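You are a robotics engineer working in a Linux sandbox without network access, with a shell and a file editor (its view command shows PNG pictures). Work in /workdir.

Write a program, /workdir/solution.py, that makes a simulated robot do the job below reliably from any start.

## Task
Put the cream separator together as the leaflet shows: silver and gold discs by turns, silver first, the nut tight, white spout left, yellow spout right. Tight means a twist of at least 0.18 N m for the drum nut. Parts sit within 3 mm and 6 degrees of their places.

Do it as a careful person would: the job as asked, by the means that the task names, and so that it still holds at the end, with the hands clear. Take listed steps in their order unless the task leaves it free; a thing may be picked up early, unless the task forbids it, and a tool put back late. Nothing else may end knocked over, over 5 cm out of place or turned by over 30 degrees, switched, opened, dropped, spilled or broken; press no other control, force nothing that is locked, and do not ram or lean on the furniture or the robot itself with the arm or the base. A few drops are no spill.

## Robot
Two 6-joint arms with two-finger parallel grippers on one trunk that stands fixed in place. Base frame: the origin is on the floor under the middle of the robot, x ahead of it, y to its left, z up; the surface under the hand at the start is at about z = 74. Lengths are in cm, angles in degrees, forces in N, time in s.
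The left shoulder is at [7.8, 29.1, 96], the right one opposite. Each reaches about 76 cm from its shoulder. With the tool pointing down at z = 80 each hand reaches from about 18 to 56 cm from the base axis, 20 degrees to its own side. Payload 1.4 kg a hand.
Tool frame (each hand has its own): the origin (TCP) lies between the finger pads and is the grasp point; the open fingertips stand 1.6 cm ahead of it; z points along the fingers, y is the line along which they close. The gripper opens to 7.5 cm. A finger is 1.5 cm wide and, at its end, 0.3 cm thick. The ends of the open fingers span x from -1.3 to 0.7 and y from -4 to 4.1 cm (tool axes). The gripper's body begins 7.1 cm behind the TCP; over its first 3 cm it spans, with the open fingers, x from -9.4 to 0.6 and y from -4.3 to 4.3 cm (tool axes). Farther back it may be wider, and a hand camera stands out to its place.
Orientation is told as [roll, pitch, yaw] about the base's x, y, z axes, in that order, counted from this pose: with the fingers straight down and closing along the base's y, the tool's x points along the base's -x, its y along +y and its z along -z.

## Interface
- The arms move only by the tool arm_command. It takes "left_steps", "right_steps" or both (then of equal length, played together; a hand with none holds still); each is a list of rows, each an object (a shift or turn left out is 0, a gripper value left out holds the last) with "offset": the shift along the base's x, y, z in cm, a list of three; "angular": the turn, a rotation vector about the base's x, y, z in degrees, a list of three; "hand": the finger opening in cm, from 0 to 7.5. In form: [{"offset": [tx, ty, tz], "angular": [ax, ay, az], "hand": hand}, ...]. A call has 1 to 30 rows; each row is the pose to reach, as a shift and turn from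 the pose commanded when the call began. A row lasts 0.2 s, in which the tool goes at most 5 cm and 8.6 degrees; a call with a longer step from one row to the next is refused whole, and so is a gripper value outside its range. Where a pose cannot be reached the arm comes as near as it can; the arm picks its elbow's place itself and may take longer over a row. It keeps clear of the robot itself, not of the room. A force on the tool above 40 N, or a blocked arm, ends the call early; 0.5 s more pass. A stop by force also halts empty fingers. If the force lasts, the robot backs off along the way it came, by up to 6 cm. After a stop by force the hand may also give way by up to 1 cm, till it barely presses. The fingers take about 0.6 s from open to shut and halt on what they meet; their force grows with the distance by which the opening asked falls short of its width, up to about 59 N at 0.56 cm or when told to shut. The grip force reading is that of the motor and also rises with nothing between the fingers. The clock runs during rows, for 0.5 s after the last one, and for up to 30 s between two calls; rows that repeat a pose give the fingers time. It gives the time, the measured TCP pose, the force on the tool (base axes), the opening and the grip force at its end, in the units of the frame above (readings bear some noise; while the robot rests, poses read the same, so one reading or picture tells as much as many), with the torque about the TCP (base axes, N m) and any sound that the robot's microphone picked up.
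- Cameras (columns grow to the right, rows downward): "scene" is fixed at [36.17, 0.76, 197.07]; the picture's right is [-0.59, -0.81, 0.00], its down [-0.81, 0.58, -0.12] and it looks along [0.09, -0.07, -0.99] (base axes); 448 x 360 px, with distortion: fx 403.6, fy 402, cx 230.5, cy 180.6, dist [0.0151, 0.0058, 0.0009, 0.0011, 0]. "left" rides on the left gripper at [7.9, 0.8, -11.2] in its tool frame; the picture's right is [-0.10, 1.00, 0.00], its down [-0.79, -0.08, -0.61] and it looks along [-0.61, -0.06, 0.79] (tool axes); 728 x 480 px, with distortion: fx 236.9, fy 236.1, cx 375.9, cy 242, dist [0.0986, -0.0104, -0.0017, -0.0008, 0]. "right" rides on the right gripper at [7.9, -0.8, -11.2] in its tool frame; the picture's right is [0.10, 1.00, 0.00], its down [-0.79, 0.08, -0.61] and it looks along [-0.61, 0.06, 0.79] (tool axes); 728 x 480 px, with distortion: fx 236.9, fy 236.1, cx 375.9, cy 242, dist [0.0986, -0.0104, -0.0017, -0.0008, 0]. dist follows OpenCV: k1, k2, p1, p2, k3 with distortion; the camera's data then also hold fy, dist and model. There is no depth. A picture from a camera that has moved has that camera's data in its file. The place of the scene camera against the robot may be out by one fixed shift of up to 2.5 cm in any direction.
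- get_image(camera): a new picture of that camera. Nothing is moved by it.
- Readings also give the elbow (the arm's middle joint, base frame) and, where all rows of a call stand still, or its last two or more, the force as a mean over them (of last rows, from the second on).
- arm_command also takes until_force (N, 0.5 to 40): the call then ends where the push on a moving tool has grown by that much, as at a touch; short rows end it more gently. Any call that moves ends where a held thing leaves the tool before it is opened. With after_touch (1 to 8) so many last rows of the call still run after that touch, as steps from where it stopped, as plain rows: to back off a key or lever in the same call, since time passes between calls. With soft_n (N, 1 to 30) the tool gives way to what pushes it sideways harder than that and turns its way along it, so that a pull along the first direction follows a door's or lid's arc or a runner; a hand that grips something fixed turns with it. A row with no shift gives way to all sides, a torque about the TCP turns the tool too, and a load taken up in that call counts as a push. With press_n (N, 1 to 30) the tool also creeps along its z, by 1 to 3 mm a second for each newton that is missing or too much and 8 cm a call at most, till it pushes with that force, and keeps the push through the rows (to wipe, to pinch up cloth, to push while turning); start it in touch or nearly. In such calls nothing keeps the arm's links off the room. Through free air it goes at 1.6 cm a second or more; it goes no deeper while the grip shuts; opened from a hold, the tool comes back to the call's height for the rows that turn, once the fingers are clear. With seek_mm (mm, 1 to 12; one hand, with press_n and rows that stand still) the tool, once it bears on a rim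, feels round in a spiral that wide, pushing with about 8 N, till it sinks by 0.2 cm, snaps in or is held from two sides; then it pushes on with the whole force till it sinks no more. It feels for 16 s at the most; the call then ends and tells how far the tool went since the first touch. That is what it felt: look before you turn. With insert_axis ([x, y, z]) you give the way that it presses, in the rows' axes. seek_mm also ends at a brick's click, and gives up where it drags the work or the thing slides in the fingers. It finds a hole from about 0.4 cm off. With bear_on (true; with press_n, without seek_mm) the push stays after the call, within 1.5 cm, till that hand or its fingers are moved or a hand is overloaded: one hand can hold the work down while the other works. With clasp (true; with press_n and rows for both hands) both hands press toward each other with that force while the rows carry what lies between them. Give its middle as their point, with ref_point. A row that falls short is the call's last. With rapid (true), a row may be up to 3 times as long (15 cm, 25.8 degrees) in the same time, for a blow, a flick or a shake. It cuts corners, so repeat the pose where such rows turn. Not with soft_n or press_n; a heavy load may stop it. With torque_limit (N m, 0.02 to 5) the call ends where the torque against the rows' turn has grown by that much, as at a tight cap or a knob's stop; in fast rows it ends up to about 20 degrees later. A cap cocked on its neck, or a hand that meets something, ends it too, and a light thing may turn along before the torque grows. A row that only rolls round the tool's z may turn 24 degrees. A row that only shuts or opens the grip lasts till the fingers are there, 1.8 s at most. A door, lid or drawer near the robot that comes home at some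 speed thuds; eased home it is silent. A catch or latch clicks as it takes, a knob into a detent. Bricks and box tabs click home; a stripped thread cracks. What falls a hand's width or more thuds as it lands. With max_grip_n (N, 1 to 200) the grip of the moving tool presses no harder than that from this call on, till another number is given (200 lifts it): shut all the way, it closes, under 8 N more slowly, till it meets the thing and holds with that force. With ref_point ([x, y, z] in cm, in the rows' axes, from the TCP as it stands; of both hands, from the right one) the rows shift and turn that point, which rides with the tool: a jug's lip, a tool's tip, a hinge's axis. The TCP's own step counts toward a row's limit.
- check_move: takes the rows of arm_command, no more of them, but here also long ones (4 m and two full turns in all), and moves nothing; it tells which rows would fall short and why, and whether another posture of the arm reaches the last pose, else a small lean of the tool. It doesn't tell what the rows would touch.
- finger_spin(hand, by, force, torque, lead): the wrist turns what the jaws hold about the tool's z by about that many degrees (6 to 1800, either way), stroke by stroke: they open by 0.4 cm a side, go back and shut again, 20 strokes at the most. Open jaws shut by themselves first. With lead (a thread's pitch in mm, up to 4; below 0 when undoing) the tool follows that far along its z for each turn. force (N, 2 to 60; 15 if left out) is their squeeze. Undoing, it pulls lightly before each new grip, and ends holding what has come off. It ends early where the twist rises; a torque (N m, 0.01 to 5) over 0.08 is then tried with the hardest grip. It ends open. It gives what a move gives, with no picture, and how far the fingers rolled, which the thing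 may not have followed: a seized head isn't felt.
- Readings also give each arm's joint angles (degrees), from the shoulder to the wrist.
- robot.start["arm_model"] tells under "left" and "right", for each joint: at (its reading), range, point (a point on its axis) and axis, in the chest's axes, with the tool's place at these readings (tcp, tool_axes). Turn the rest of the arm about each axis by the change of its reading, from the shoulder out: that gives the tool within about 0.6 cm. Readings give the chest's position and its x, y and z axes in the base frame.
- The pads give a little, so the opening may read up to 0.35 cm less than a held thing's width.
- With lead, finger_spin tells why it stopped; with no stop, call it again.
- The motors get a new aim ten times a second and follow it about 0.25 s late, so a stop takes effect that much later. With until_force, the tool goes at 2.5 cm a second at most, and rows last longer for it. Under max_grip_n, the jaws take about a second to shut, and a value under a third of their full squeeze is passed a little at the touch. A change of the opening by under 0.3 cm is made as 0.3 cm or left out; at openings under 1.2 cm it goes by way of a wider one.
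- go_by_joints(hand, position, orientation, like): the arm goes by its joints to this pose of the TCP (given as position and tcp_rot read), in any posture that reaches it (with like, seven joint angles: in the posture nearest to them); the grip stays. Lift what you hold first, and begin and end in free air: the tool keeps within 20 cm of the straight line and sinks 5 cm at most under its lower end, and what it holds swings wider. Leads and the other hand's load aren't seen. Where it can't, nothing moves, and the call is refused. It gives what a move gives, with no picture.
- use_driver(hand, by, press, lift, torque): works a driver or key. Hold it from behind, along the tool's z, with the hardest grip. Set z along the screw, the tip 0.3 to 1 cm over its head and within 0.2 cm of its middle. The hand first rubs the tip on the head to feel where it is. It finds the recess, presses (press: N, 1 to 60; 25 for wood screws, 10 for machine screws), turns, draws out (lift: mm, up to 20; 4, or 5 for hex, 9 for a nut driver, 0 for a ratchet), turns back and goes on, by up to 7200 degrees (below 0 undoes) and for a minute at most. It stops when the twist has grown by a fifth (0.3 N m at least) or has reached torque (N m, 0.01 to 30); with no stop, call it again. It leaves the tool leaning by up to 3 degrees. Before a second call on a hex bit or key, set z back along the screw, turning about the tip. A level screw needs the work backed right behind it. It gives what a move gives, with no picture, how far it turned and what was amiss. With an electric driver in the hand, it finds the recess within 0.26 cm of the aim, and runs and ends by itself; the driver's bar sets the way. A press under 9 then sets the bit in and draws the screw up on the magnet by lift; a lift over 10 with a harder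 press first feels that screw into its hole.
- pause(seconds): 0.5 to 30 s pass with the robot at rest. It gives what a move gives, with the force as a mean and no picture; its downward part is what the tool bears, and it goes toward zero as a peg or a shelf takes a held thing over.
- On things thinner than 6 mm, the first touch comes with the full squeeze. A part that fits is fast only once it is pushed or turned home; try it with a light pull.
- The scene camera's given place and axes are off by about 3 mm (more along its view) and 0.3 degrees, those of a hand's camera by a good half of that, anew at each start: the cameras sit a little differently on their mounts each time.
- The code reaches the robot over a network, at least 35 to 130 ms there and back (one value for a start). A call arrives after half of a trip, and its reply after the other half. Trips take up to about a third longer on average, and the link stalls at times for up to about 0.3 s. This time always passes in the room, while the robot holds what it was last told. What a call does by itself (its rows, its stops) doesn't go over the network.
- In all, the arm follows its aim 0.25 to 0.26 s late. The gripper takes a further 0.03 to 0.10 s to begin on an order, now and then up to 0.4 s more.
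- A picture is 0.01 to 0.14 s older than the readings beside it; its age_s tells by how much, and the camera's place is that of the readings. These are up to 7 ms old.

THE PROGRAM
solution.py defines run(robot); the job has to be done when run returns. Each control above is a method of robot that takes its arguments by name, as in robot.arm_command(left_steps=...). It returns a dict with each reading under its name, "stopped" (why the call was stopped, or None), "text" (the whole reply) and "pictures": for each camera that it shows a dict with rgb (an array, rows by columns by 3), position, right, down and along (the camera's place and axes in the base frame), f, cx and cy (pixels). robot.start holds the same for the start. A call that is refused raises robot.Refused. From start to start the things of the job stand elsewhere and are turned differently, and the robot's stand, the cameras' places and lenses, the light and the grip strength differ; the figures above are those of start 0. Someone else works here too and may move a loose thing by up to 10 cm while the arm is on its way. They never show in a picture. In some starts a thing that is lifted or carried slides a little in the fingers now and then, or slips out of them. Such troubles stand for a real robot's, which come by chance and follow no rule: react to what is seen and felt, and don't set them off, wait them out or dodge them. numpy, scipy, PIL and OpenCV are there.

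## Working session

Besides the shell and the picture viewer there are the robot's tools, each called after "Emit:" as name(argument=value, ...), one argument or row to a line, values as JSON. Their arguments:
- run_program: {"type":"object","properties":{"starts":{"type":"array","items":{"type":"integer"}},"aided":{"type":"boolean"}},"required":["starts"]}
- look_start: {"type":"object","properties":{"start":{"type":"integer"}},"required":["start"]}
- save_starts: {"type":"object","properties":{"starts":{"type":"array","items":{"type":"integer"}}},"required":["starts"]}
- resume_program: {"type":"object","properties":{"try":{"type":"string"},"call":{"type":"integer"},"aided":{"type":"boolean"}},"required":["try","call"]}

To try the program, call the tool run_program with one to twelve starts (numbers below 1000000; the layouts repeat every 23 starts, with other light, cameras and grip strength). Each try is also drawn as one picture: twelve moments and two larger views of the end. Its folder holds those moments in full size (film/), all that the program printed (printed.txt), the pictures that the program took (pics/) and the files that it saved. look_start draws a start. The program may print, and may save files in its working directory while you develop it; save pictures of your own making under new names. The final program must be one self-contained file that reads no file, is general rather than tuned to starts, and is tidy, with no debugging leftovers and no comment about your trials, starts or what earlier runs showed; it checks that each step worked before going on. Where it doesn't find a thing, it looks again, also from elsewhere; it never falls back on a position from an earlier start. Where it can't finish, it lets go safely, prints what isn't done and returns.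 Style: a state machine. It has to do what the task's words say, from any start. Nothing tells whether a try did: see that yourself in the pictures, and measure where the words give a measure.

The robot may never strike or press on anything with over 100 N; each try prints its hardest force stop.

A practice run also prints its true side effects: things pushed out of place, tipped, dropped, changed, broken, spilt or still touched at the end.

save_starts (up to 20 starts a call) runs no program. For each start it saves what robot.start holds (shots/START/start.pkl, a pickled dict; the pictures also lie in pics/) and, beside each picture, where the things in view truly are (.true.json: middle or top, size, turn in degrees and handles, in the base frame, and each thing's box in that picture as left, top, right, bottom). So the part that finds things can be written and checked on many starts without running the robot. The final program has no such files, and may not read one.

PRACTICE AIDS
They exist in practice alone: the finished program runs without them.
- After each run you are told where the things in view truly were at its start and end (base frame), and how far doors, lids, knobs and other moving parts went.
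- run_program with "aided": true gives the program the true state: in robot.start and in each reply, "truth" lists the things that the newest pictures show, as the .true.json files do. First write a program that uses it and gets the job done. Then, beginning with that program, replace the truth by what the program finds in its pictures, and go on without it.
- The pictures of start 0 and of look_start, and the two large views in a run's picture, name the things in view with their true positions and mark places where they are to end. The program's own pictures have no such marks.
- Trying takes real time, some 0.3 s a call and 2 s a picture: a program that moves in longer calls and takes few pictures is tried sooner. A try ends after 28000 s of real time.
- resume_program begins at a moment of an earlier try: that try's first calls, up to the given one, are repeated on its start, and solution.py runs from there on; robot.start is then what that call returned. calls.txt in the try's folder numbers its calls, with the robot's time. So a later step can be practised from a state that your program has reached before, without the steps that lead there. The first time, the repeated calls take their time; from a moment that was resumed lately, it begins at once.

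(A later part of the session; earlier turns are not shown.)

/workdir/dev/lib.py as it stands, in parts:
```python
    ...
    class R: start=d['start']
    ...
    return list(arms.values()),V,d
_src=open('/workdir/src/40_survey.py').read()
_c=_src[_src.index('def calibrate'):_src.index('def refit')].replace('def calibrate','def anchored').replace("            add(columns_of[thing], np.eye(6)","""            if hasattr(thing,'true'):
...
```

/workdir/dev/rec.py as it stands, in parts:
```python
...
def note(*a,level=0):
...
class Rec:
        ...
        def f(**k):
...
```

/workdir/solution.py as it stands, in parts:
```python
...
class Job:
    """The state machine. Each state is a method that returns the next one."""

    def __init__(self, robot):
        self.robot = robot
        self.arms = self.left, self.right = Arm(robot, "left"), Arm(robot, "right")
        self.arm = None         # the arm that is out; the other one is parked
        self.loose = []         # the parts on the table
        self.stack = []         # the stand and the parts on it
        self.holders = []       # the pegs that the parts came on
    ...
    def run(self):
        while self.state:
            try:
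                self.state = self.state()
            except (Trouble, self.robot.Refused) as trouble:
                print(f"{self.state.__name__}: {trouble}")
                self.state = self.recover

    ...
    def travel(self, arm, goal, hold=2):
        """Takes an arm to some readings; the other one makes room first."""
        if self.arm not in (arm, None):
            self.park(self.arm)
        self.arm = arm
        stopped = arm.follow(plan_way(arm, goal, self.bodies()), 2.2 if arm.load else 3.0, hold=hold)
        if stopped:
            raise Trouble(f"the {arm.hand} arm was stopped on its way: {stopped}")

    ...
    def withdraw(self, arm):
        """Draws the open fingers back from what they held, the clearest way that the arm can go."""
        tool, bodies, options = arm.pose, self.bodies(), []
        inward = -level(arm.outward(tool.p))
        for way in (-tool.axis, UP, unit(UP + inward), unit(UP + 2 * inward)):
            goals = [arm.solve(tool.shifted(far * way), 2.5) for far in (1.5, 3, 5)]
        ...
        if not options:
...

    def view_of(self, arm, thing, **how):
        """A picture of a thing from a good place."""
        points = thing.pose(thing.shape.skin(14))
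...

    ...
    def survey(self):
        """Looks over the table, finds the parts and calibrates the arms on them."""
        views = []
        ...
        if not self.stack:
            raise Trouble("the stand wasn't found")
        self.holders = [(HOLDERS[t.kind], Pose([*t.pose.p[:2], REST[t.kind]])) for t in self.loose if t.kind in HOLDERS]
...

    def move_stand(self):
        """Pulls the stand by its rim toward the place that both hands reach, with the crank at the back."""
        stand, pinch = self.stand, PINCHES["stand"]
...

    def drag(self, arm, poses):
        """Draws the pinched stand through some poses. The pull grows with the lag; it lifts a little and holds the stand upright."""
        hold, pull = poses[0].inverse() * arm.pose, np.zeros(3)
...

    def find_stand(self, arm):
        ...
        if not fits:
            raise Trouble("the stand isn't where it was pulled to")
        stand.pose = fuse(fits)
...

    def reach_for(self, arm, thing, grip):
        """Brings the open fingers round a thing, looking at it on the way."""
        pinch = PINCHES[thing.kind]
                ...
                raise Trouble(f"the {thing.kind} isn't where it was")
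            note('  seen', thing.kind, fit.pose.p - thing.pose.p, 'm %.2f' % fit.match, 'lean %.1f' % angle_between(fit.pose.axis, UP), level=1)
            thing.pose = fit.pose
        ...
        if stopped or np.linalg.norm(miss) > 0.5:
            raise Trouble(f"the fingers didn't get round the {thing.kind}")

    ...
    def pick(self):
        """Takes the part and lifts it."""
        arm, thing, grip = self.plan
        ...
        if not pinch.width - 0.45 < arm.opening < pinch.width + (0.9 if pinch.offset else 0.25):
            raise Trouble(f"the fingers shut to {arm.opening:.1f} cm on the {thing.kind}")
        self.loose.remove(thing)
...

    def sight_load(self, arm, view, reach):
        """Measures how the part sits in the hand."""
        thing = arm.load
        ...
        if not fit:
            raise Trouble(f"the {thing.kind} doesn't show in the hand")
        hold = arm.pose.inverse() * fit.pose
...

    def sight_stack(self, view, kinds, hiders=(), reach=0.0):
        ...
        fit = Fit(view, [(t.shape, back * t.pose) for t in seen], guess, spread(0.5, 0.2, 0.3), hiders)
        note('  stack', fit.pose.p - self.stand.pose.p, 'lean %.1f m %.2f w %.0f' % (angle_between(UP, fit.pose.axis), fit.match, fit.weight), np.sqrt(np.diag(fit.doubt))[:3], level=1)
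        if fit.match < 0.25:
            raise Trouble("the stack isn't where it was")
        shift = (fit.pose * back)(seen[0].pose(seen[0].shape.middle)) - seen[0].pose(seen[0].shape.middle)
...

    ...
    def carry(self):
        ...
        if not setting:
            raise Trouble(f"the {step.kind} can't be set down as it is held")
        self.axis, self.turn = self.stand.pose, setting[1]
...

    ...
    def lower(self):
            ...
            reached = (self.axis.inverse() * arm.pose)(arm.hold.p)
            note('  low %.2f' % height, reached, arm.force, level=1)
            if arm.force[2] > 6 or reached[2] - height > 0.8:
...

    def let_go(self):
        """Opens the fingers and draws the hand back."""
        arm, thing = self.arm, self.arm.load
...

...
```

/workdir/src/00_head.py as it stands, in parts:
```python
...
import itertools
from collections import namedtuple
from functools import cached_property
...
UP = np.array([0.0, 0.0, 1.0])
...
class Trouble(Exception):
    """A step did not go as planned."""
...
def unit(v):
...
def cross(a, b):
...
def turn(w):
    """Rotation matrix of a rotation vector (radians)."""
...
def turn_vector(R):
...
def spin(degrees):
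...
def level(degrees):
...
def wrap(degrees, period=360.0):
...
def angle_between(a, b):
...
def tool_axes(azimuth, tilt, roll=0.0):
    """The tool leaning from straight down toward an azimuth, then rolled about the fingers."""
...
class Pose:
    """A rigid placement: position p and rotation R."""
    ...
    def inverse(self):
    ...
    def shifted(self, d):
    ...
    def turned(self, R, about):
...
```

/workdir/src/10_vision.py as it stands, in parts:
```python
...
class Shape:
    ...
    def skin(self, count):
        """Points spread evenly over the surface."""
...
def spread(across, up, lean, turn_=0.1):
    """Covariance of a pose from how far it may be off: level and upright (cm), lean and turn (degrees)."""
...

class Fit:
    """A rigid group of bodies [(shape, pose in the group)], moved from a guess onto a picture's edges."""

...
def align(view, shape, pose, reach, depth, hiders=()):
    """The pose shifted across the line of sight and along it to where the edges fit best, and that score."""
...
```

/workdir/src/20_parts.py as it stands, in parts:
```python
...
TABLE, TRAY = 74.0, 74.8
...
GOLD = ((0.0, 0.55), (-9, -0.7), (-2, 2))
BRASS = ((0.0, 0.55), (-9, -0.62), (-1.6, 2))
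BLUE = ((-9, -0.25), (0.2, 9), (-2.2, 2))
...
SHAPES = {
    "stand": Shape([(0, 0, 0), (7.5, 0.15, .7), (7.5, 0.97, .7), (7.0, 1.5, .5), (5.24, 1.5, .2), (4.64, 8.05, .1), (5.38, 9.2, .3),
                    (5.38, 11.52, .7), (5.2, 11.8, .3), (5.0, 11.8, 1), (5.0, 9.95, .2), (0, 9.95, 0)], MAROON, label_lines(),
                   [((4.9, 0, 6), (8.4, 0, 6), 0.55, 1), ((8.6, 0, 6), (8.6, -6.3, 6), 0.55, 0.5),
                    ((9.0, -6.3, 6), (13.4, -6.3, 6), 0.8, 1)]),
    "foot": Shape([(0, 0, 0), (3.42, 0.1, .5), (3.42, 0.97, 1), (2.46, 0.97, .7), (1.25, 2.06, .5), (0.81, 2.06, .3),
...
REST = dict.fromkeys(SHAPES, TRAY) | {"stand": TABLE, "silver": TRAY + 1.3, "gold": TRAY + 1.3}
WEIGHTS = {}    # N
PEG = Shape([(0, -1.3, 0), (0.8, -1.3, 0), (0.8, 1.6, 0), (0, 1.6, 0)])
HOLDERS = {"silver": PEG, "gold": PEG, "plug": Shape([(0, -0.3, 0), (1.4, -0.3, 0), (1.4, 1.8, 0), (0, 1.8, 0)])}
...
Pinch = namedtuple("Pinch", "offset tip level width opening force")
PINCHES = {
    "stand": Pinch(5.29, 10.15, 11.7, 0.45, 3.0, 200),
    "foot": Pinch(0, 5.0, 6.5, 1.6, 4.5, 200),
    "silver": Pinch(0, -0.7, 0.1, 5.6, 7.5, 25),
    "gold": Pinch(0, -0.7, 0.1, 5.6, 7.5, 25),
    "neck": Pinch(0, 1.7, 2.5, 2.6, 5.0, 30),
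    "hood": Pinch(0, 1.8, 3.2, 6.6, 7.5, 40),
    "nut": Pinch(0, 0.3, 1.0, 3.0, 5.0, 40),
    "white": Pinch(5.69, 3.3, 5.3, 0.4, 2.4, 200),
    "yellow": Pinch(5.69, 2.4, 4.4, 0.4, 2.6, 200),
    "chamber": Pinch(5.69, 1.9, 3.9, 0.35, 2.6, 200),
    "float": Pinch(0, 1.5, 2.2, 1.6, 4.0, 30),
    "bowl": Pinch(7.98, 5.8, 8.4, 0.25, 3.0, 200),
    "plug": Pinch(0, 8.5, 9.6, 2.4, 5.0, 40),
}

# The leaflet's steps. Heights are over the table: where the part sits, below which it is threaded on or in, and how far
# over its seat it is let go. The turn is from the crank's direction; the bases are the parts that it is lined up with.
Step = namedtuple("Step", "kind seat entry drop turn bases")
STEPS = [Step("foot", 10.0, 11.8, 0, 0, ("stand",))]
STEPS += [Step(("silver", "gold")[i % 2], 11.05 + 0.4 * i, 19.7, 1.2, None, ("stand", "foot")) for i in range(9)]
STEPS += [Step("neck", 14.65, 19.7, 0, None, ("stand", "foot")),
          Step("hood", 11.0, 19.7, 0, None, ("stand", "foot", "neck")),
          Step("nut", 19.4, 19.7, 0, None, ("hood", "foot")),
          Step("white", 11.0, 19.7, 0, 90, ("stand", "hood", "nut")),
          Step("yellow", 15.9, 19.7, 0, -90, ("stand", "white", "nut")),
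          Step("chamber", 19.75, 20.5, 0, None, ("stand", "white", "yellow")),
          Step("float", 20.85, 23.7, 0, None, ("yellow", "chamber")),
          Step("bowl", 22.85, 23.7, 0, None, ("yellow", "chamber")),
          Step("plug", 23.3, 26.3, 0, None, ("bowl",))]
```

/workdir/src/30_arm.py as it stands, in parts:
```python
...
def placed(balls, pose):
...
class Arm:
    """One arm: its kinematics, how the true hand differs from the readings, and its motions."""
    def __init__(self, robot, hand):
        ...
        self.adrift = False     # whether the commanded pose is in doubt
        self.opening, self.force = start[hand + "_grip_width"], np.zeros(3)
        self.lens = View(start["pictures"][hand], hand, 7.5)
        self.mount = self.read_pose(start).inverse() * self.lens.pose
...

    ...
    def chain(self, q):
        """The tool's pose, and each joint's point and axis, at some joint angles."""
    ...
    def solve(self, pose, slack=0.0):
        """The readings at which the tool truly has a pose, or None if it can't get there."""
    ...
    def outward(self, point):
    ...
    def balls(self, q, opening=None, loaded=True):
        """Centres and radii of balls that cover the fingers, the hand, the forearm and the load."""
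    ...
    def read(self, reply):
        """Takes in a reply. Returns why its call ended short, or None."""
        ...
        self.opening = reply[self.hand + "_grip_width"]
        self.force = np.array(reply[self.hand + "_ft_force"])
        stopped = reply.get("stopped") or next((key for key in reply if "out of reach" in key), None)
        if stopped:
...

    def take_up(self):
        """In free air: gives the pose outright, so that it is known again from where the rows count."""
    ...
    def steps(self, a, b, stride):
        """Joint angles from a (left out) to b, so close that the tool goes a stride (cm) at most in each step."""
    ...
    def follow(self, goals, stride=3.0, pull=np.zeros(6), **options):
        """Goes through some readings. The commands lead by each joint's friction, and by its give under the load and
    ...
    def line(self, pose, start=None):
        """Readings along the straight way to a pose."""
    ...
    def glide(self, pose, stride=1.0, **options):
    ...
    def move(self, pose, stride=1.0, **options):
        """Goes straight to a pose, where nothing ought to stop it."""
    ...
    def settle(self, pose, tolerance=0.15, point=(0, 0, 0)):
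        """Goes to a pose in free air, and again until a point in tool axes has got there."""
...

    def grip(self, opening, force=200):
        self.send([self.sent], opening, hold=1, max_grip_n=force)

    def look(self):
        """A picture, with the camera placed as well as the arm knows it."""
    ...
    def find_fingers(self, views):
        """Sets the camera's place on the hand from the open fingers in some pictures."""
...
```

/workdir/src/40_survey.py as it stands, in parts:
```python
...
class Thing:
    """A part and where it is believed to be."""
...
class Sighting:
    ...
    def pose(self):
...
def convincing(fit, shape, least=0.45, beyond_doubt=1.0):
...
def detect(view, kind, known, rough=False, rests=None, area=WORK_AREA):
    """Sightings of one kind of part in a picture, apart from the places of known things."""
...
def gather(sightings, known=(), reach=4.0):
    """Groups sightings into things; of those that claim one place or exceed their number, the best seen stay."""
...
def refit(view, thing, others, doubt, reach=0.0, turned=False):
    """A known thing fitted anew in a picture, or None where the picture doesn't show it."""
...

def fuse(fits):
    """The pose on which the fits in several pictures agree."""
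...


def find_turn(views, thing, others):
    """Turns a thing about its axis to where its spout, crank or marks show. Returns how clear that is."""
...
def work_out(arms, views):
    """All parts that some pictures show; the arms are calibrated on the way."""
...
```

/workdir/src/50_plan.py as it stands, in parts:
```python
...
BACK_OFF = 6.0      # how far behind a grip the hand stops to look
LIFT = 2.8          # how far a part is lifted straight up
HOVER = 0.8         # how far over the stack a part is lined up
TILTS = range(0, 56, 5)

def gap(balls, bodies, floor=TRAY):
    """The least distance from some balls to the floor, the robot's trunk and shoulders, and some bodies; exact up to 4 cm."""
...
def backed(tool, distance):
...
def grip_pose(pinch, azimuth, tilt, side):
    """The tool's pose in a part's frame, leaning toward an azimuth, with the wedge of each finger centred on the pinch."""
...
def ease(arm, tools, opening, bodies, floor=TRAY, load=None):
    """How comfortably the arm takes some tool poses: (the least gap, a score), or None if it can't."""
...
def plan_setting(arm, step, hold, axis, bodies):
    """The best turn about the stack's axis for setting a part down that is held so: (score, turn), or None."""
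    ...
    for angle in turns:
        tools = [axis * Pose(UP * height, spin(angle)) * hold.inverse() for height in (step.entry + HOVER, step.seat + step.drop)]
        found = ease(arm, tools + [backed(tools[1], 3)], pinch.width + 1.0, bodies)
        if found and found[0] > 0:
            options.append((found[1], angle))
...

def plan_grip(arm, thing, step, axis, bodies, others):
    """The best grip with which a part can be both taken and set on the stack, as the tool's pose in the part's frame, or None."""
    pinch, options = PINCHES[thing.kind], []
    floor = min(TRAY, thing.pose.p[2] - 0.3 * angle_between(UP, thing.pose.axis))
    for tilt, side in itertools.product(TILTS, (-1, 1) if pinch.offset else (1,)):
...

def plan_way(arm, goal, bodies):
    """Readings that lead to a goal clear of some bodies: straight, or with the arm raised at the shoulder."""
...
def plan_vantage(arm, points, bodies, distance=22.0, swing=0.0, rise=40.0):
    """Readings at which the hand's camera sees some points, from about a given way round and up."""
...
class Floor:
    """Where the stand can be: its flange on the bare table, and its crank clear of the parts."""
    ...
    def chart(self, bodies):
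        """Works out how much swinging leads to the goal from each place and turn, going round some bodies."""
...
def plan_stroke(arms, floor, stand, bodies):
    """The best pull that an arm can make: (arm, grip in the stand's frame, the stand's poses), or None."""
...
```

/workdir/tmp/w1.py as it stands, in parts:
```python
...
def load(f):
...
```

View /workdir/tmp/a.png

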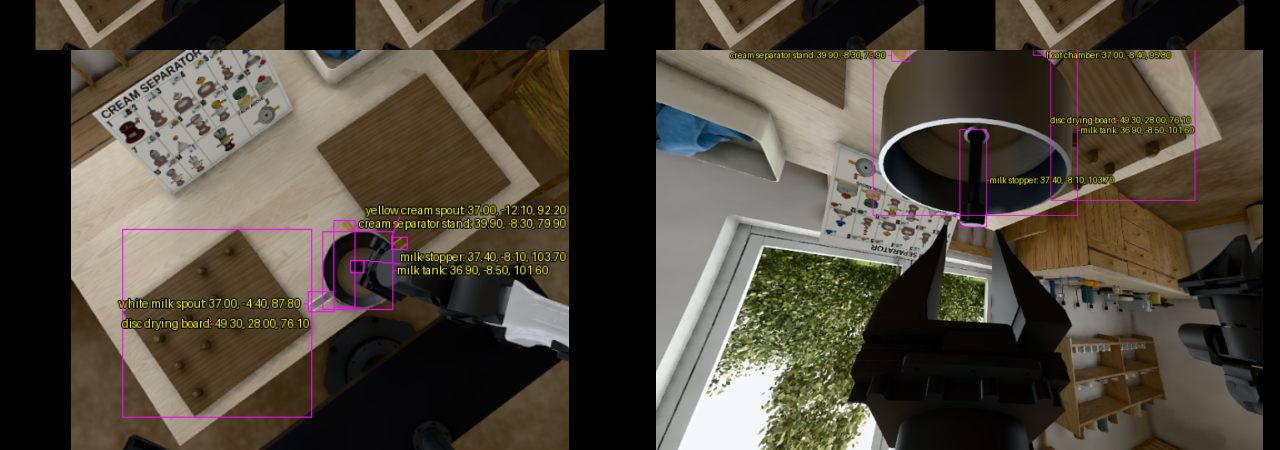

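```bash
cd /workdir; cp -r src old/src4; python3 - <<'E'
s=open('src/20_parts.py').read()
a=s.index('PINCHES = {')
s=s[:a]+'''PINCHES = {
    "stand": Pinch(5.19, 10.35, 11.7, 0.45, 3.0, 200),
    "foot": Pinch(0, 5.0, 6.5, 1.6, 4.5, 200),
    "silver": Pinch(0, -0.6, 0.2, 5.6, 7.5, 25),
    "gold": Pinch(0, -0.6, 0.2, 5.6, 7.5, 25),
    "neck": Pinch(0, 1.7, 2.5, 2.45, 5.0, 30),
    "hood": Pinch(0, 1.8, 3.2, 6.6, 7.5, 40),
    "nut": Pinch(0, 0.35, 1.0, 2.95, 4.8, 40),
    "white": Pinch(5.71, 3.4, 5.4, 0.35, 2.4, 200),
    "yellow": Pinch(5.74, 2.4, 4.4, 0.35, 2.6, 200),
    "chamber": Pinch(5.74, 1.9, 3.9, 0.35, 2.6, 200),
    "float": Pinch(0, 1.5, 2.2, 1.6, 4.0, 30),
    "bowl": Pinch(7.85, 5.6, 8.2, 0.35, 3.0, 200),
    "plug": Pinch(0, 8.8, 9.9, 2.4, 5.0, 40),
}

# The leaflet's steps. Heights are over the table: where the part sits, and below which it is threaded on or in. The bases
# are the parts that it is lined up with. The turn is from the crank's direction. A part may be let go a drop over its
# seat, or twisted clockwise before it is let go.
Step = namedtuple("Step", "kind seat entry bases turn drop twist", defaults=((), None, 0, 0))
STEPS = [Step("foot", 10.0, 11.8, ("stand",), turn=0)]
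STEPS += [Step(("silver", "gold")[i % 2], 11.05 + 0.4 * i, 19.7, ("stand", "foot"), drop=1.2) for i in range(9)]
STEPS += [Step("neck", 14.65, 19.7, ("stand", "foot")),
          Step("hood", 11.0, 19.7, ("stand", "foot", "neck")),
          Step("nut", 19.2, 19.7, ("hood", "foot"), twist=50),
          Step("white", 11.0, 19.7, ("stand", "hood", "nut"), turn=90),
          Step("yellow", 15.9, 19.7, ("stand", "hood", "nut", "white"), turn=-90),
          Step("chamber", 19.8, 20.5, ("stand", "white", "yellow")),
          Step("float", 20.8, 23.8, ("yellow", "chamber")),
          Step("bowl", 23.1, 23.8, ("white", "yellow", "chamber")),
          Step("plug", 24.05, 26.5, ("bowl",))]
NUT_SEAT = 18.2         # where the nut is when it is screwed down
NUT_TORQUE = 0.38       # N m beyond what the wrist reads while the nut turns freely
'''
s=s.replace("WEIGHTS = {}    # N",'WEIGHTS = {"foot": 1.2, "hood": 2.0, "white": 1.0, "yellow": 1.0, "chamber": 1.0, "bowl": 4.0}    # N')
s=s.replace("BRASS = ((0.0, 0.55), (-9, -0.62), (-1.6, 2))","BRASS = ((0.0, 0.55), (-9, -0.55), (-1.8, 2))")
open('src/20_parts.py','w').write(s)

s=open('src/30_arm.py').read()
s=s.replace('''        self.opening, self.force = start[hand + "_grip_width"], np.zeros(3)
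''','''        self.opening, self.force, self.torque = start[hand + "_grip_width"], np.zeros(3), np.zeros(3)
''')
s=s.replace('''        self.force = np.array(reply[self.hand + "_ft_force"])
''','''        self.force, self.torque = np.array(reply[self.hand + "_ft_force"]), np.array(reply[self.hand + "_torque"])
''')
s=s.replace('''    def grip(self, opening''','''    def seek(self):
        """Presses down and feels round for a hole. Returns how far the tool sank after it first touched."""
        reply = self.robot.arm_command(**{self.hand + "_steps": [{}, {}]}, press_n=6, seek_mm=5, insert_axis=[0, 0, -1])
        self.read(reply)
        self.sent, self.adrift = self.q, True
        return -reply.get(f"the {self.hand} tool went since the first touch", (0, 0, 0))[2]

    def holds(self):
        """Whether the fingers are still as far apart as the load keeps them."""
        return self.load is not None and self.opening > max(0.1, 0.3 * PINCHES[self.load.kind].width)

    def grip(self, opening''')
open('src/30_arm.py','w').write(s)

s=open('src/50_plan.py').read()
s=s.replace("TILTS = range(0, 56, 5)","TILTS = range(0, 71, 5)")
s=s.replace('''        tools = [axis * Pose(UP * height, spin(angle)) * hold.inverse() for height in (step.entry + HOVER, step.seat + step.drop)]
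        found = ease(arm, tools + [backed(tools[1], 3)], pinch.width + 1.0, bodies)
''','''        tools = [axis * Pose(UP * (step.entry + HOVER), spin(angle)) * hold.inverse(),
                 axis * Pose(UP * (step.seat + step.drop), spin(angle - step.twist)) * hold.inverse()]
        found = ease(arm, tools + [backed(tools[1], 3)], pinch.width + 1.0, bodies, min(TRAY, axis.p[2]))
''')
s=s.replace('''def plan_grip(arm, thing, step, axis, bodies, others):
    """The best grip with which a part can be both taken and set on the stack, as the tool's pose in the part's frame, or None."""
    pinch, options = PINCHES[thing.kind], []
''','''def plan_grip(arm, thing, step, axis, others):
    """The best grip with which a part can be both taken and set down, as the tool's pose in the part's frame, or None."""
    pinch, bodies, options = PINCHES[thing.kind], others + [thing.body], []
''')
s=s.replace('''def plan_way(''','''def plan_turning(arms, axis, bodies):
    """The best stroke for screwing the nut down: (arm, tilt, the azimuths from first to last), or None."""
    pinch, options = PINCHES["nut"], []
    for arm, tilt in itertools.product(arms, range(0, 41, 4)):
        def clear(azimuth):
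            tools = [axis * Pose(UP * height) * grip_pose(pinch, azimuth, tilt, 1) for height in (NUT_SEAT, NUT_SEAT + 3.5)]
            found = ease(arm, tools, pinch.opening, bodies)
            return bool(found) and found[0] > 0

        for free, azimuths in itertools.groupby(arm.outward(axis.p) - axis.yaw + np.arange(100, -101, -10), clear):
            azimuths = list(azimuths)
            spare = max(len(azimuths) - 13, 0) // 2
            if free and len(azimuths) > 3:
                options.append((10 * min(len(azimuths), 13) - 2.5 * tilt, arm, tilt, azimuths[spare:spare + 13]))
    return max(options, key=lambda option: option[0])[1:] if options else None


def plan_way(''')
open('src/50_plan.py','w').write(s)
E
cat > src/60_job.py <<'E'


# ---------------------------------------------------------------- the job

# Where each hand first looks from: the TCP, and the tool's lean, its swing from straight outward and its roll.
SURVEY = {
    "left": [((33, 20, 100), 5, 0, 0), ((29, 40, 99), 0, 0, 0), ((38, 42, 96), 10, 0, 50), ((48, 40, 96), 25, 0, 0),
             ((52, 26, 93), 30, 0, -35), ((42, 26, 93), 5, 0, -60), ((50, 14, 94), 30, 0, 25), ((38, 2, 98), 20, 0, 0),
             ((42, -4, 97), 40, 15, -25)],
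    "right": [((32, -24, 100), 5, 0, 0), ((33, -46, 98), 5, 0, 0), ((44, -52, 96), 25, 0, -45), ((54, -48, 96), 35, 0, 0),
              ((58, -32, 92), 35, 0, 35), ((46, -30, 94), 10, 0, 60), ((50, -14, 96), 30, 0, -25), ((38, -8, 100), 15, 0, 0),
              ((42, 0, 97), 40, -15, 25)],
}
PATIENCE = 8        # how many troubles one step may bring before the job is given up


def aside(kind):
    """The step of setting a part down on a free place."""
    return Step(kind, 0, LIFT)


def proud(shape, pose, seat):
    """How far the highest side of a part's base stands over its seat."""
    return pose.p[2] - seat + min(shape.radius, 5.5) * np.hypot(*pose.axis[:2])


class Job:
    """The state machine. Each state is a method that returns the next one."""

    def __init__(self, robot):
        self.robot = robot
        self.arms = self.left, self.right = Arm(robot, "left"), Arm(robot, "right")
        self.arm = None             # the arm that is out; the other one is parked
        self.loose = []             # the parts on the table
        self.stack = []             # the stand and the parts on it
        self.holders = []           # the pegs that the parts came on
        self.spots = []             # flat places where parts have stood
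        self.lost = []              # parts that are no longer where they were
        self.floor = None           # where the stand can be
        self.strokes = 0            # how often the stand was pulled
        self.plan = None            # the arm, the part and the grip of the next pick
        self.step = None            # where the part is to go, over ...
        self.axis = None            # ... this pose of the stand or of a spot,
        self.turn = 0               # ... turned by so much
        self.misses = 0             # how often the part in the hand has missed its seat
        self.twists = []            # the wrist's torque after each stroke in which the nut turned freely
        self.tight = False
        self.troubles = Counter()   # by the height of the stack
        self.state = self.survey

    def run(self):
        while self.state:
            try:
                self.state = self.state()
            except (Trouble, self.robot.Refused) as trouble:
                print(f"{self.state.__name__}: {trouble}")
                self.troubles[len(self.stack)] += 1
                self.state = self.recover if self.troubles[len(self.stack)] < PATIENCE + 6 else self.report

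    # ---- getting about

    @property
    def stand(self):
        return self.stack[0]

    def things(self, *without):
        return [t for t in self.loose + self.stack if t not in without]

    def bodies(self, *without):
        return [t.body for t in self.things(*without)] + self.holders

    def travel(self, arm, goal, hold=2):
        """Takes an arm to some readings; the other one makes room first."""
        if goal is None:
            raise Trouble(f"the {arm.hand} arm can't reach its goal")
        if self.arm not in (arm, None):
            self.park(self.arm)
        self.arm = arm
        if arm.adrift:
            arm.take_up()
        stopped = arm.follow(plan_way(arm, goal, self.bodies()), 2.2 if arm.load else 3.0, hold=hold)
        if stopped:
            raise Trouble(f"the {arm.hand} arm was stopped on its way: {stopped}")

    def park(self, arm):
        self.arm = arm
        self.travel(arm, arm.solve(Pose((28, 44 * arm.side, 103), tool_axes(32 * arm.side, 5))), 0)
        self.arm = None

    def withdraw(self, arm):
        """Draws the open fingers back from what they held, the clearest way that the arm can go."""
        tool, bodies, options = arm.pose, self.bodies(), []
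        inward = -level(arm.outward(tool.p))
        for way in (-tool.axis, UP, unit(UP + inward), unit(UP + 2 * inward)):
            goals = [arm.solve(tool.shifted(far * way), 2.5) for far in (1.5, 3, 5)]
            if all(q is not None for q in goals):
                options.append((min(0.2, *(gap(arm.balls(q), bodies) for q in goals)) - 0.01 * len(options), way))
        if options:
            arm.move(tool.shifted(5 * max(options, key=lambda option: option[0])[1]), 1.2, hold=2)

    # ---- looking

    def view_of(self, arm, thing, **how):
        """A picture of a thing from a good place."""
        points = thing.pose(thing.shape.skin(14))
        self.travel(arm, plan_vantage(arm, points, self.bodies(), 13 + 1.3 * thing.shape.extent, **how), 3)
        return arm.look()

    def overview(self, arm):
        """Pictures of an arm's side of the table."""
        for place, tilt, swing, roll in SURVEY[arm.hand]:
            goal = arm.solve(Pose(place, tool_axes(arm.outward(place) + swing, tilt, roll)))
            if goal is not None and gap(arm.balls(goal), self.bodies()) > 3:
                self.travel(arm, goal, 3)
                yield arm.look()

    def nearest_arm(self, thing):
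        return min(self.arms, key=lambda arm: np.linalg.norm(thing.pose.p - arm.points[0]))

    def measure(self, arm, thing, doubt, reach):
        """Measures a thing's place and turn anew from two sides. Returns whether it showed."""
        views = [self.view_of(arm, thing, swing=swing, rise=35) for swing in (-35, 35)]
        fits = [fit for view in views if (fit := refit(view, thing, self.things(), doubt, reach))]
        if not fits:
            return False
        thing.pose = fuse(fits)
        if thing.shape.lines:
            find_turn([(fit.view, Pose(fit.pose.p, thing.pose.R)) for fit in fits], thing, self.things())
            thing.pose = fuse([Fit(fit.view, [(thing.shape, Pose())], Pose(fit.pose.p, thing.pose.R), spread(0.3, 0.2, 0.3, 3),
                                   fit.hiders, True) for fit in fits])
        return True

    def lose(self, thing, why):
        """Notes that a thing has to be looked for."""
        self.loose = [t for t in self.loose if t is not thing]
        self.stack = [t for t in self.stack if t is not thing]
        self.lost.append(thing)
        return Trouble(f"the {thing.kind} {why}")

    def sight_load(self, view, reach):
        """Measures how the part sits in the hand."""
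        arm, thing = view.arm, view.arm.load
        thing.pose = arm.pose * arm.hold
        fit = arm.holds() and (refit(view, thing, self.stack, spread(0.3, 0.3, 4, 2), reach, True)
                               or refit_slid(view, thing, self.stack))
        if not fit:
            raise Trouble(f"the {thing.kind} doesn't show in the hand")
        hold = arm.pose.inverse() * fit.pose
        note('  in hand', hold.p - arm.hold.p, np.degrees(turn_vector(hold.R @ arm.hold.R.T)), 'm %.2f w %.0f o %.2f' % (fit.match, fit.weight, arm.opening), level=1)
        thing.pose, arm.hold = fit.pose, hold

    def sight_stack(self, view, kinds, hiders=(), reach=0.0):
        """Where the stand is by the look of some parts of the stack, or None. The stack's parts are shifted there."""
        back = self.stand.pose.inverse()
        seen = [t for t in self.stack if t.kind in kinds]
        hiders = [t.body for t in self.stack if t not in seen] + list(hiders)
        guesses = [self.stand.pose]
        for thing in seen if reach else ():
            others = hiders + [t.body for t in seen if t is not thing]
            guesses.append(self.stand.pose.shifted(align(view, *thing.body, reach, 0.5, others)[0].p - thing.pose.p))
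        fit = max((Fit(view, [(t.shape, back * t.pose) for t in seen], guess, spread(0.5, 0.2, 0.3), hiders) for guess in guesses),
                  key=lambda f: f.match)
        note('  stack', fit.pose.p - self.stand.pose.p, 'lean %.1f m %.2f w %.0f' % (angle_between(UP, fit.pose.axis), fit.match, fit.weight), np.sqrt(np.diag(fit.doubt))[:3], level=1)
        if fit.match < 0.4:
            return None
        middle = seen[-1].pose(seen[-1].shape.middle)
        for thing in self.stack:
            thing.pose = thing.pose.shifted(((fit.pose * back)(middle) - middle) * [1, 1, 0])
        return fit.pose

    def sight_top(self, view, step):
        """The fit of the stack's newest part in a picture, and its pose from the stand."""
        thing = self.stack[-1]
        axis = self.sight_stack(view, step.bases) or self.stand.pose
        guess, hiders = axis * self.stand.pose.inverse() * thing.pose, [t.body for t in self.stack[:-1]]
        fits = [Fit(view, [(thing.shape, Pose())], guess, spread(0.1, 0.4, 2, 3), hiders, True)]
        if fits[0].match < 0.55:
            fits.append(Fit(view, [(thing.shape, Pose())], guess, spread(0.5, 0.8, 8, 3), hiders, True, WIDE_BLURS))
        fit = max(fits, key=lambda f: f.match - 0.08 * fits.index(f))
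        return fit, axis.inverse() * fit.pose

    # ---- states: finding the parts

    def survey(self):
        """Looks over the table, finds the parts and calibrates the arms on them."""
        views = []
        self.park(self.right)
        for arm in self.arms:
            arm.grip(7.5) if arm.opening < 7.3 else None
            views += self.overview(arm)
            arm.find_fingers([view for view in views if view.arm is arm])
        things = work_out(self.arms, views)
        for thing in things:
            thing.sightings = []
        self.stack = [t for t in things if t.kind == "stand"]
        self.loose = [t for t in things if t.kind != "stand"]
        if not self.stack:
            raise Trouble("the stand wasn't found")
        self.holders = [(HOLDERS[t.kind], Pose([*t.pose.p[:2], REST[t.kind]])) for t in self.loose if t.kind in HOLDERS]
        self.spots = [Pose(t.pose.p) for t in things if t.kind not in HOLDERS and t.shape.radius > 2.8 and t.pose.axis[2] > 0.999]
        self.floor = Floor(views, self.stand)
        note('found', len(things), [(t.kind, t.pose.p.round(1).tolist(), round(angle_between(UP, t.pose.axis))) for t in things], level=1)
        return self.choose

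    def search(self):
        """Looks for a part that is missing: round where it last was, then all over the table."""
        thing = self.lost.pop(0)
        for view in itertools.chain(self.views_round(thing), *map(self.overview, self.arms)):
            sightings = detect(view, thing.kind, self.things(), rests=resting_poses(thing.kind))
            for found in gather(sightings, self.things(), 2.0):
                self.loose.append(found)
                found.sightings = []
                if self.measure(self.nearest_arm(found), found, spread(0.8, 0.8, 4), 1.0):
                    note('refound', found.kind, found.pose.p, found.pose.axis, 'from', thing.pose.p)
                    if found.kind == "stand":
                        self.stack = [self.loose.pop()]
                    return self.choose
                self.loose.pop()
        raise Trouble(f"the {thing.kind} wasn't found")

    def views_round(self, thing):
        """Pictures of the table round the place where a thing last was."""
        if thing.pose.p.any():
            arm = self.nearest_arm(thing)
            points = np.array([(*(thing.pose.p + 11 * level(a))[:2], TRAY) for a in range(0, 360, 30)])
            for swing in (0, -40, 40):
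                self.travel(arm, plan_vantage(arm, points, self.bodies(), 27, swing, 55), 3)
                yield arm.look()

    def choose(self):
        """Decides what comes next, and how the part is to be gripped."""
        if self.troubles[len(self.stack)] >= PATIENCE or len(self.stack) > len(STEPS):
            return self.finish
        if self.lost:
            return self.search
        if not self.stack:
            return self.survey
        if self.floor:
            return self.move_stand
        if self.stack[-1].kind == "nut" and not self.tight:
            return self.reach_nut
        step = STEPS[len(self.stack) - 1]
        parts = [t for t in self.loose if t.kind == step.kind]
        if not parts:
            self.lost.append(Thing(step.kind, Pose()))
            return self.search
        if any(self.plan_shift(*shut_in) for shut_in in self.shut_in_by(step)):
            return self.pick
        self.step, self.axis = step, self.stand.pose
        self.plan = self.plan_pick(parts, step, self.axis, self.bodies)
        if self.plan or any(self.plan_shift(thing, step, []) for thing in parts):
            return self.pick
        raise self.lose(parts[0], "can't be gripped where it was seen")

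    def plan_pick(self, parts, step, axis, bodies_without):
        """The arm, the part and the grip with which to do a step, or None."""
        for arm, thing in sorted(itertools.product(self.arms, parts), key=lambda p: np.linalg.norm(p[1].pose.p - p[0].points[0])):
            grip = plan_grip(arm, thing, step, axis, bodies_without(thing))
            if grip:
                return arm, thing, grip
        return None

    def shut_in_by(self, step):
        """The parts near the stand that no hand could take after a step, each with its step and the bodies to come."""
        for later in STEPS[len(self.stack):] if SHAPES[step.kind].radius > 5 else ():
            coming = [(SHAPES[s.kind], self.stand.pose * Pose(UP * s.seat, spin(s.turn or 0)))
                      for s in STEPS[len(self.stack) - 1:STEPS.index(later)] if s.kind != "float"]
            for thing in [t for t in self.loose if t.kind == later.kind and np.linalg.norm(t.pose.p - self.stand.pose.p) < 30]:
                gone = [t for t in self.loose if t.kind in [s.kind for s in STEPS[:STEPS.index(later)]]]
                if not self.plan_pick([thing], later, self.stand.pose, lambda t: self.bodies(t, *gone) + coming):
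                    yield thing, later, coming

    def free_spots(self, thing):
        """The flat places where a part could stand well clear of the others, nearest first."""
        spots = [spot for spot in self.spots if gap(placed(thing.shape.balls, spot.shifted(UP)), self.bodies(thing), 0) > 1.0]
        return sorted(spots, key=lambda spot: np.linalg.norm(spot.p - thing.pose.p))

    def plan_shift(self, thing, step, coming):
        """Plans to move a part to a spot from which it can be taken for its step. Returns whether there is one."""
        for spot in self.free_spots(thing) if thing.kind not in HOLDERS else ():
            if self.plan_pick([Thing(thing.kind, spot)], step, self.stand.pose, lambda _: self.bodies(thing) + coming):
                self.step, self.axis = aside(thing.kind), spot
                self.plan = self.plan_pick([thing], self.step, spot, self.bodies)
                if self.plan:
                    return True
        return False

    # ---- states: bringing the stand within reach

    def move_stand(self):
        """Pulls the stand by its rim toward the place that both hands reach, with the crank at the back."""
        stand, pinch, stroke = self.stand, PINCHES["stand"], None
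        stand.pose = Pose(stand.pose.p, spin(stand.pose.yaw))
        self.strokes += 1
        there = np.linalg.norm(stand.pose.p[:2] - self.floor.goal) < 1.2 + 0.2 * self.strokes
        if not (there and abs(stand.pose.yaw) < 2 + 0.1 * self.strokes) and self.strokes < 16:
            self.floor.chart(self.bodies(stand))
            stroke = plan_stroke(self.arms, self.floor, stand, self.bodies(stand))
        if not stroke:
            note('stand at', stand.pose.p, stand.pose.yaw, 'goal', self.floor.goal, 'strokes', self.strokes - 1)
            self.floor = None
            return self.choose
        arm, grip, poses = stroke
        note('stroke', arm.hand, stand.pose.p, stand.pose.yaw, '->', poses[-1].p, poses[-1].yaw, 'tilt', angle_between(-UP, grip.axis), level=1)
        self.reach_for(arm, stand, grip)
        arm.grip(0, pinch.force)
        self.drag(arm, poses)
        arm.grip(pinch.opening)
        self.withdraw(arm)
        if not self.measure(arm, stand, spread(1.5, 0.2, 0.5), 3.0):
            raise self.lose(stand, "isn't where it was pulled to")
        note('stand', stand.pose.p, stand.pose.yaw, level=1)
        return self.move_stand

    def drag(self, arm, poses):
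        """Draws the pinched stand through some poses. The pull grows with the lag; it lifts a little and holds the stand upright."""
        hold, pull, lift = poses[0].inverse() * arm.pose, np.zeros(3), 6.0
        swing = wrap(poses[-1].yaw - poses[0].yaw)
        stride = int(np.clip(1.2 / np.linalg.norm((poses[1] * hold).p - (poses[0] * hold).p), 1, 4))
        tools = [pose * hold for pose in poses[::stride]]
        tools[-1] = poses[-1] * Pose(R=spin(np.sign(swing) * max(3.5 - abs(swing) / 12, 0))) * hold
        for i in range(1, len(tools) + 3):
            last = min(i, len(tools) - 1)
            force = pull + 8 * unit(tools[last].p - tools[last - 1].p)
            if arm.follow(arm.line(tools[last])[-1:], 1.0, np.r_[force + lift * UP, cross(-3 * UP, force)]):
                break
            miss = (tools[last].p - arm.pose.p) * [1, 1, 0]
            note('  miss', tools[last].p - arm.pose.p, np.degrees(turn_vector(tools[last].R @ arm.pose.R.T)), 'F', arm.force, force, lift, arm.opening, level=1)
            moved = arm.pose * hold.inverse()
            upright = Pose(poses[0].p, spin(moved.yaw))
            self.stand.pose = upright.shifted((arm.pose.p - (upright * hold).p + 6 * (UP - moved.axis)) * [1, 1, 0])
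            if i >= len(tools) - 1 and np.linalg.norm(miss) < 0.5:
                break
            pull += 3 * miss
            pull *= min(1, 13 / (np.linalg.norm(pull) + 1e-6))
            lift = np.clip(lift + 0.5 * (arm.force[2] + 5), 0, 20)
        arm.glide(self.stand.pose * hold, 0.6)
        note('by hand', self.stand.pose.p, self.stand.pose.yaw, level=1)

    # ---- states: moving a part

    def reach_for(self, arm, thing, grip):
        """Brings the open fingers round a thing, looking at it on the way."""
        self.travel(arm, arm.solve(backed(thing.pose * grip, BACK_OFF), 2.5))
        arm.grip(PINCHES[thing.kind].opening)
        for back, reach in ((2.8, 1.2), (0, 0)):
            fit = refit(arm.look(), thing, self.things(), spread(0.6, 0.15, 1.5, 2), reach, True)
            if not fit:
                raise self.lose(thing, "isn't where it was")
            note('  seen', thing.kind, fit.pose.p - thing.pose.p, 'm %.2f' % fit.match, 'lean %.1f' % angle_between(fit.pose.axis, UP), level=1)
            thing.pose = fit.pose
            if back:
                arm.settle(backed(thing.pose * grip, back), 0.15)
        stopped = arm.glide(thing.pose * grip, 0.8, until_force=14)
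        miss = arm.pose.p - (thing.pose * grip).p
        note('  at grip', miss, stopped, level=1)
        if stopped or np.linalg.norm(miss) > 0.5:
            raise Trouble(f"the fingers didn't get round the {thing.kind}")

    def pick(self):
        """Takes the part and lifts it."""
        arm, thing, grip = self.plan
        note('pick', thing.kind, arm.hand, thing.pose.p, 'tilt', angle_between(-UP, grip.axis), '' if self.step.bases else 'ASIDE', level=1)
        pinch = PINCHES[thing.kind]
        self.reach_for(arm, thing, grip)
        hold = arm.pose.inverse() * thing.pose
        arm.grip(0, pinch.force)
        note('  width', arm.opening, level=1)
        if not max(pinch.width - 0.45, 0.1) < arm.opening < pinch.width + (0.9 if pinch.offset else 0.25):
            raise Trouble(f"the fingers shut to {arm.opening:.1f} cm on the {thing.kind}")
        self.loose.remove(thing)
        arm.load, arm.hold, self.misses = thing, hold.shifted([0, grip.inverse().p[1] - hold.p[1], 0]), 0
        self.lift(arm)
        self.sight_load(arm.look(), 0.5)
        return self.carry

    def lift(self, arm):
        """Raises the part straight up, clear of the pegs or of the stack."""
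        place = self.stand.pose.inverse()((arm.pose * arm.hold).p)
        clear = STEPS[len(self.stack) - 1].entry + HOVER if np.hypot(*place[:2]) < 4 else LIFT + max(REST[arm.load.kind], TRAY) - TABLE
        if place[2] < clear:
            arm.move(arm.pose.shifted((clear - place[2]) * UP), 0.7)
            arm.move(arm.pose.shifted(0.3 * UP), hold=2)

    def tool_for(self, height):
        """The tool's pose that holds the part on the axis at some height; after a miss, a little to one side."""
        side = 0.15 * (self.misses > 1 or self.misses and self.step.twist) * level(140 * self.misses)
        return self.axis * Pose(side + UP * height, spin(self.turn)) * self.arm.hold.inverse()

    def carry(self):
        """Brings the part over its place."""
        arm, step = self.arm, self.step
        if step.bases:
            self.axis = self.stand.pose
        setting = plan_setting(arm, step, arm.hold, self.axis, self.bodies())
        if not setting:
            raise Trouble(f"the {step.kind} can't be set down as it is held")
        self.turn = setting[1]
        self.travel(arm, arm.solve(self.tool_for(step.entry + HOVER), 2.5))
        return self.line_up if step.bases else self.lower

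    def sight(self, reach=0.0):
        """The pose of the part in the hand from the stack's axis, by one picture."""
        view = self.arm.look()
        self.sight_load(view, reach)
        hiders = [self.arm.load.body]
        axis = self.sight_stack(view, self.step.bases, hiders, reach) or self.sight_stack(view, self.step.bases, hiders, 3.0)
        if not axis:
            raise Trouble("the stack isn't where it was")
        self.axis = axis
        return axis.inverse() * self.arm.load.pose

    def aim(self, height, reach=0.0):
        """Corrects the hand until the part is seen on the stack's axis."""
        for attempt in range(4):
            seen = self.sight(0.0 if attempt else reach)
            note('  lined', seen.p - UP * height, 'lean', angle_between(UP, seen.axis), level=1)
            self.arm.settle(self.tool_for(height), point=self.arm.hold.p)
            if np.hypot(*seen.p[:2]) < 0.3 and angle_between(UP, seen.axis) < 2.5:
                return

    def line_up(self):
        """Lines the part up over the stack."""
        if self.misses > 4:
            raise Trouble(f"the {self.step.kind} doesn't go onto its seat")
        self.aim(self.step.entry + HOVER, 0.7)
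        return self.start_thread if self.step.twist else self.lower

    def descend(self, height, end):
        """Lowers the part between two heights till it bears on something. Returns the height that it got to."""
        arm, reached = self.arm, height
        while height > end + 0.01:
            height = max(height - (1.2 if height > self.step.seat + 2 else 0.4), end)
            arm.move(self.tool_for(height), 0.5)
            reached = (self.axis.inverse() * arm.pose)(arm.hold.p)[2]
            note('  low %.2f' % height, (self.axis.inverse() * arm.pose)(arm.hold.p), arm.force, level=1)
            if arm.force[2] > 6 - WEIGHTS.get(self.step.kind, 0) / 2 or reached - height > 0.8:
                break
        return reached

    def lower(self):
        """Lowers the part onto its seat, and makes sure that it hasn't caught on the way."""
        arm, step = self.arm, self.step
        height, near = step.entry + HOVER, step.seat + (step.drop or 1.5)
        if step.drop or step.bases and height > near + 2:
            height = self.descend(height, near)
            if height > near + 0.6:
                return self.missed
            if step.drop:
                return self.let_go
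            self.aim(near)
        reached = self.descend(height, step.seat - 0.7)
        if not step.bases:
            return self.let_go
        seen = self.sight()
        note('lowered', step.kind, 'felt %.2f' % (reached - step.seat), 'seen', seen.p - UP * step.seat, 'proud %.2f' % proud(arm.load.shape, seen, step.seat), level=1)
        return self.let_go if proud(arm.load.shape, seen, step.seat) < 0.45 else self.missed

    def missed(self):
        """Raises a part that has caught on a rim, to try again."""
        note('MISSED', self.step.kind, self.misses)
        self.misses += 1
        self.lift(self.arm)
        return self.line_up

    def start_thread(self):
        """Feels the nut onto the spindle and gives it its first twist."""
        arm, step = self.arm, self.step
        arm.move(self.tool_for(step.entry + 0.2), 0.5)
        sunk = arm.seek()
        felt = (self.axis.inverse() * arm.pose)(arm.hold.p)
        note('  seek', sunk, felt, level=1)
        if not (0.3 < sunk < 0.9 and felt[2] < step.seat + 0.35 or felt[2] < step.seat + 0.05):
            return self.missed
        self.misses, self.turn = 0, self.turn - step.twist
        self.axis = self.axis * Pose(felt * [1, 1, 0])
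        arm.move(self.tool_for(felt[2] - 0.1), 1.0)
        return self.let_go

    def let_go(self):
        """Opens the fingers and draws the hand back."""
        arm, thing, step = self.arm, self.arm.load, self.step
        arm.follow([arm.q])
        thing.pose = (self.stand.pose if step.bases else self.axis) * Pose(UP * step.seat, spin(self.turn))
        arm.load = None
        (self.stack if step.bases else self.loose).append(thing)
        arm.grip(min(PINCHES[thing.kind].width + 1.2, 7.5))
        self.withdraw(arm)
        return self.check if step.bases else self.choose

    def check(self):
        """Looks whether the part sits where it belongs, from up to three places; if it doesn't, it is taken again."""
        arm, thing, step = self.arm, self.stack[-1], self.step
        for swing in (None, -30, 30):
            fit, seen = self.sight_top(arm.look() if swing is None else self.view_of(arm, thing, swing=swing), step)
            off = 0 if step.turn is None else wrap(seen.yaw - step.turn, thing.shape.period)
            note('placed', thing.kind, seen.p - UP * step.seat, 'lean %.1f off %.1f m %.2f w %.0f' % (angle_between(UP, seen.axis), off, fit.match, fit.weight), level=1 if swing is None else 0)
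            sits = proud(thing.shape, seen, step.seat) < 0.4 and np.hypot(*seen.p[:2]) < 0.45
            if fit.match > 0.45 and sits and abs(off) < (4 if thing.shape.period == 360 else 12):
                thing.pose = self.stand.pose * Pose(UP * step.seat, spin(seen.yaw))
                return self.choose
        if fit.match < 0.45:
            raise self.lose(thing, "doesn't show on the stack")
        thing.pose = self.stand.pose * seen
        self.loose.append(self.stack.pop())
        raise Trouble(f"the {thing.kind} doesn't sit right")

    # ---- states: screwing the nut down

    def nut_tool(self, azimuth, over=0.0):
        """The tool's pose for a grip on the nut."""
        arm, tilt, _ = self.plan
        return self.axis * Pose(UP * (self.nut_height + over)) * grip_pose(PINCHES["nut"], azimuth, tilt, 1)

    @property
    def nut_height(self):
        return self.stack[-1].pose.p[2] - self.stand.pose.p[2]

    def sight_nut(self, reach=0.0):
        """Measures where the spindle is, and how far down the nut is on it."""
        view, nut = self.arm.look(), self.stack[-1]
        self.axis = self.sight_stack(view, ("hood",), reach=reach)
        if not self.axis:
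            raise Trouble("the drum isn't where it was")
        guess = self.axis * self.stand.pose.inverse() * nut.pose
        fit = Fit(view, [(nut.shape, Pose())], guess, spread(0.04, 0.3, 0.5), [t.body for t in self.stack[:-1]])
        if fit.match > 0.45:
            nut.pose = self.stand.pose * Pose(UP * max(self.axis.inverse()(fit.pose.p)[2], NUT_SEAT))
        note('  nut', self.axis.inverse()(fit.pose.p), fit.match, level=1)

    def reach_nut(self):
        """Brings the open fingers of the hand that can turn it best round the nut."""
        self.axis = self.stand.pose
        self.plan = plan_turning(self.arms, self.axis, self.bodies(self.stack[-1]))
        if not self.plan:
            raise Trouble("no hand can turn the nut")
        arm, tilt, azimuths = self.plan
        note('turning', arm.hand, tilt, azimuths[0], azimuths[-1], level=1)
        self.travel(arm, arm.solve(self.nut_tool(azimuths[0], 2.5), 2.5))
        arm.grip(PINCHES["nut"].opening)
        self.sight_nut(0.8)
        arm.settle(self.nut_tool(azimuths[0], 1.6))
        return self.run_down

    def sweep(self, azimuths):
        """Turns the hand about the spindle."""
        tools = [self.nut_tool(azimuth) for azimuth in azimuths]
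        stopped = self.arm.follow([q for a, b in zip([self.arm.pose] + tools, tools) for q in self.arm.line(b, a)[-1:]], 4.0, hold=1)
        if stopped:
            raise Trouble(f"the hand was stopped at the nut: {stopped}")

    def grip_nut(self, force):
        arm, _, azimuths = self.plan
        self.sight_nut()
        arm.settle(self.nut_tool(azimuths[0]))
        arm.grip(0, force)
        if abs(arm.opening - PINCHES["nut"].width + 0.05) > 0.3:
            raise Trouble(f"the fingers shut to {arm.opening:.1f} cm on the nut")

    def loose_nut(self):
        """Lets the nut go, and takes the hand back for the next stroke."""
        arm, _, azimuths = self.plan
        arm.follow([arm.q])
        arm.grip(PINCHES["nut"].opening)
        self.sweep([a for a in azimuths[::-1] if wrap(a - (self.axis.inverse() * arm.pose).yaw + 180) > 0] or azimuths[:1])

    def run_down(self):
        """One stroke with a light grip, which slides on the nut once it bears on the hood."""
        arm, _, azimuths = self.plan
        if len(self.twists) * (azimuths[0] - azimuths[-1]) > 12 * 360:
            raise self.lose(self.stack[-1], "doesn't run down its thread")
        self.grip_nut(22)
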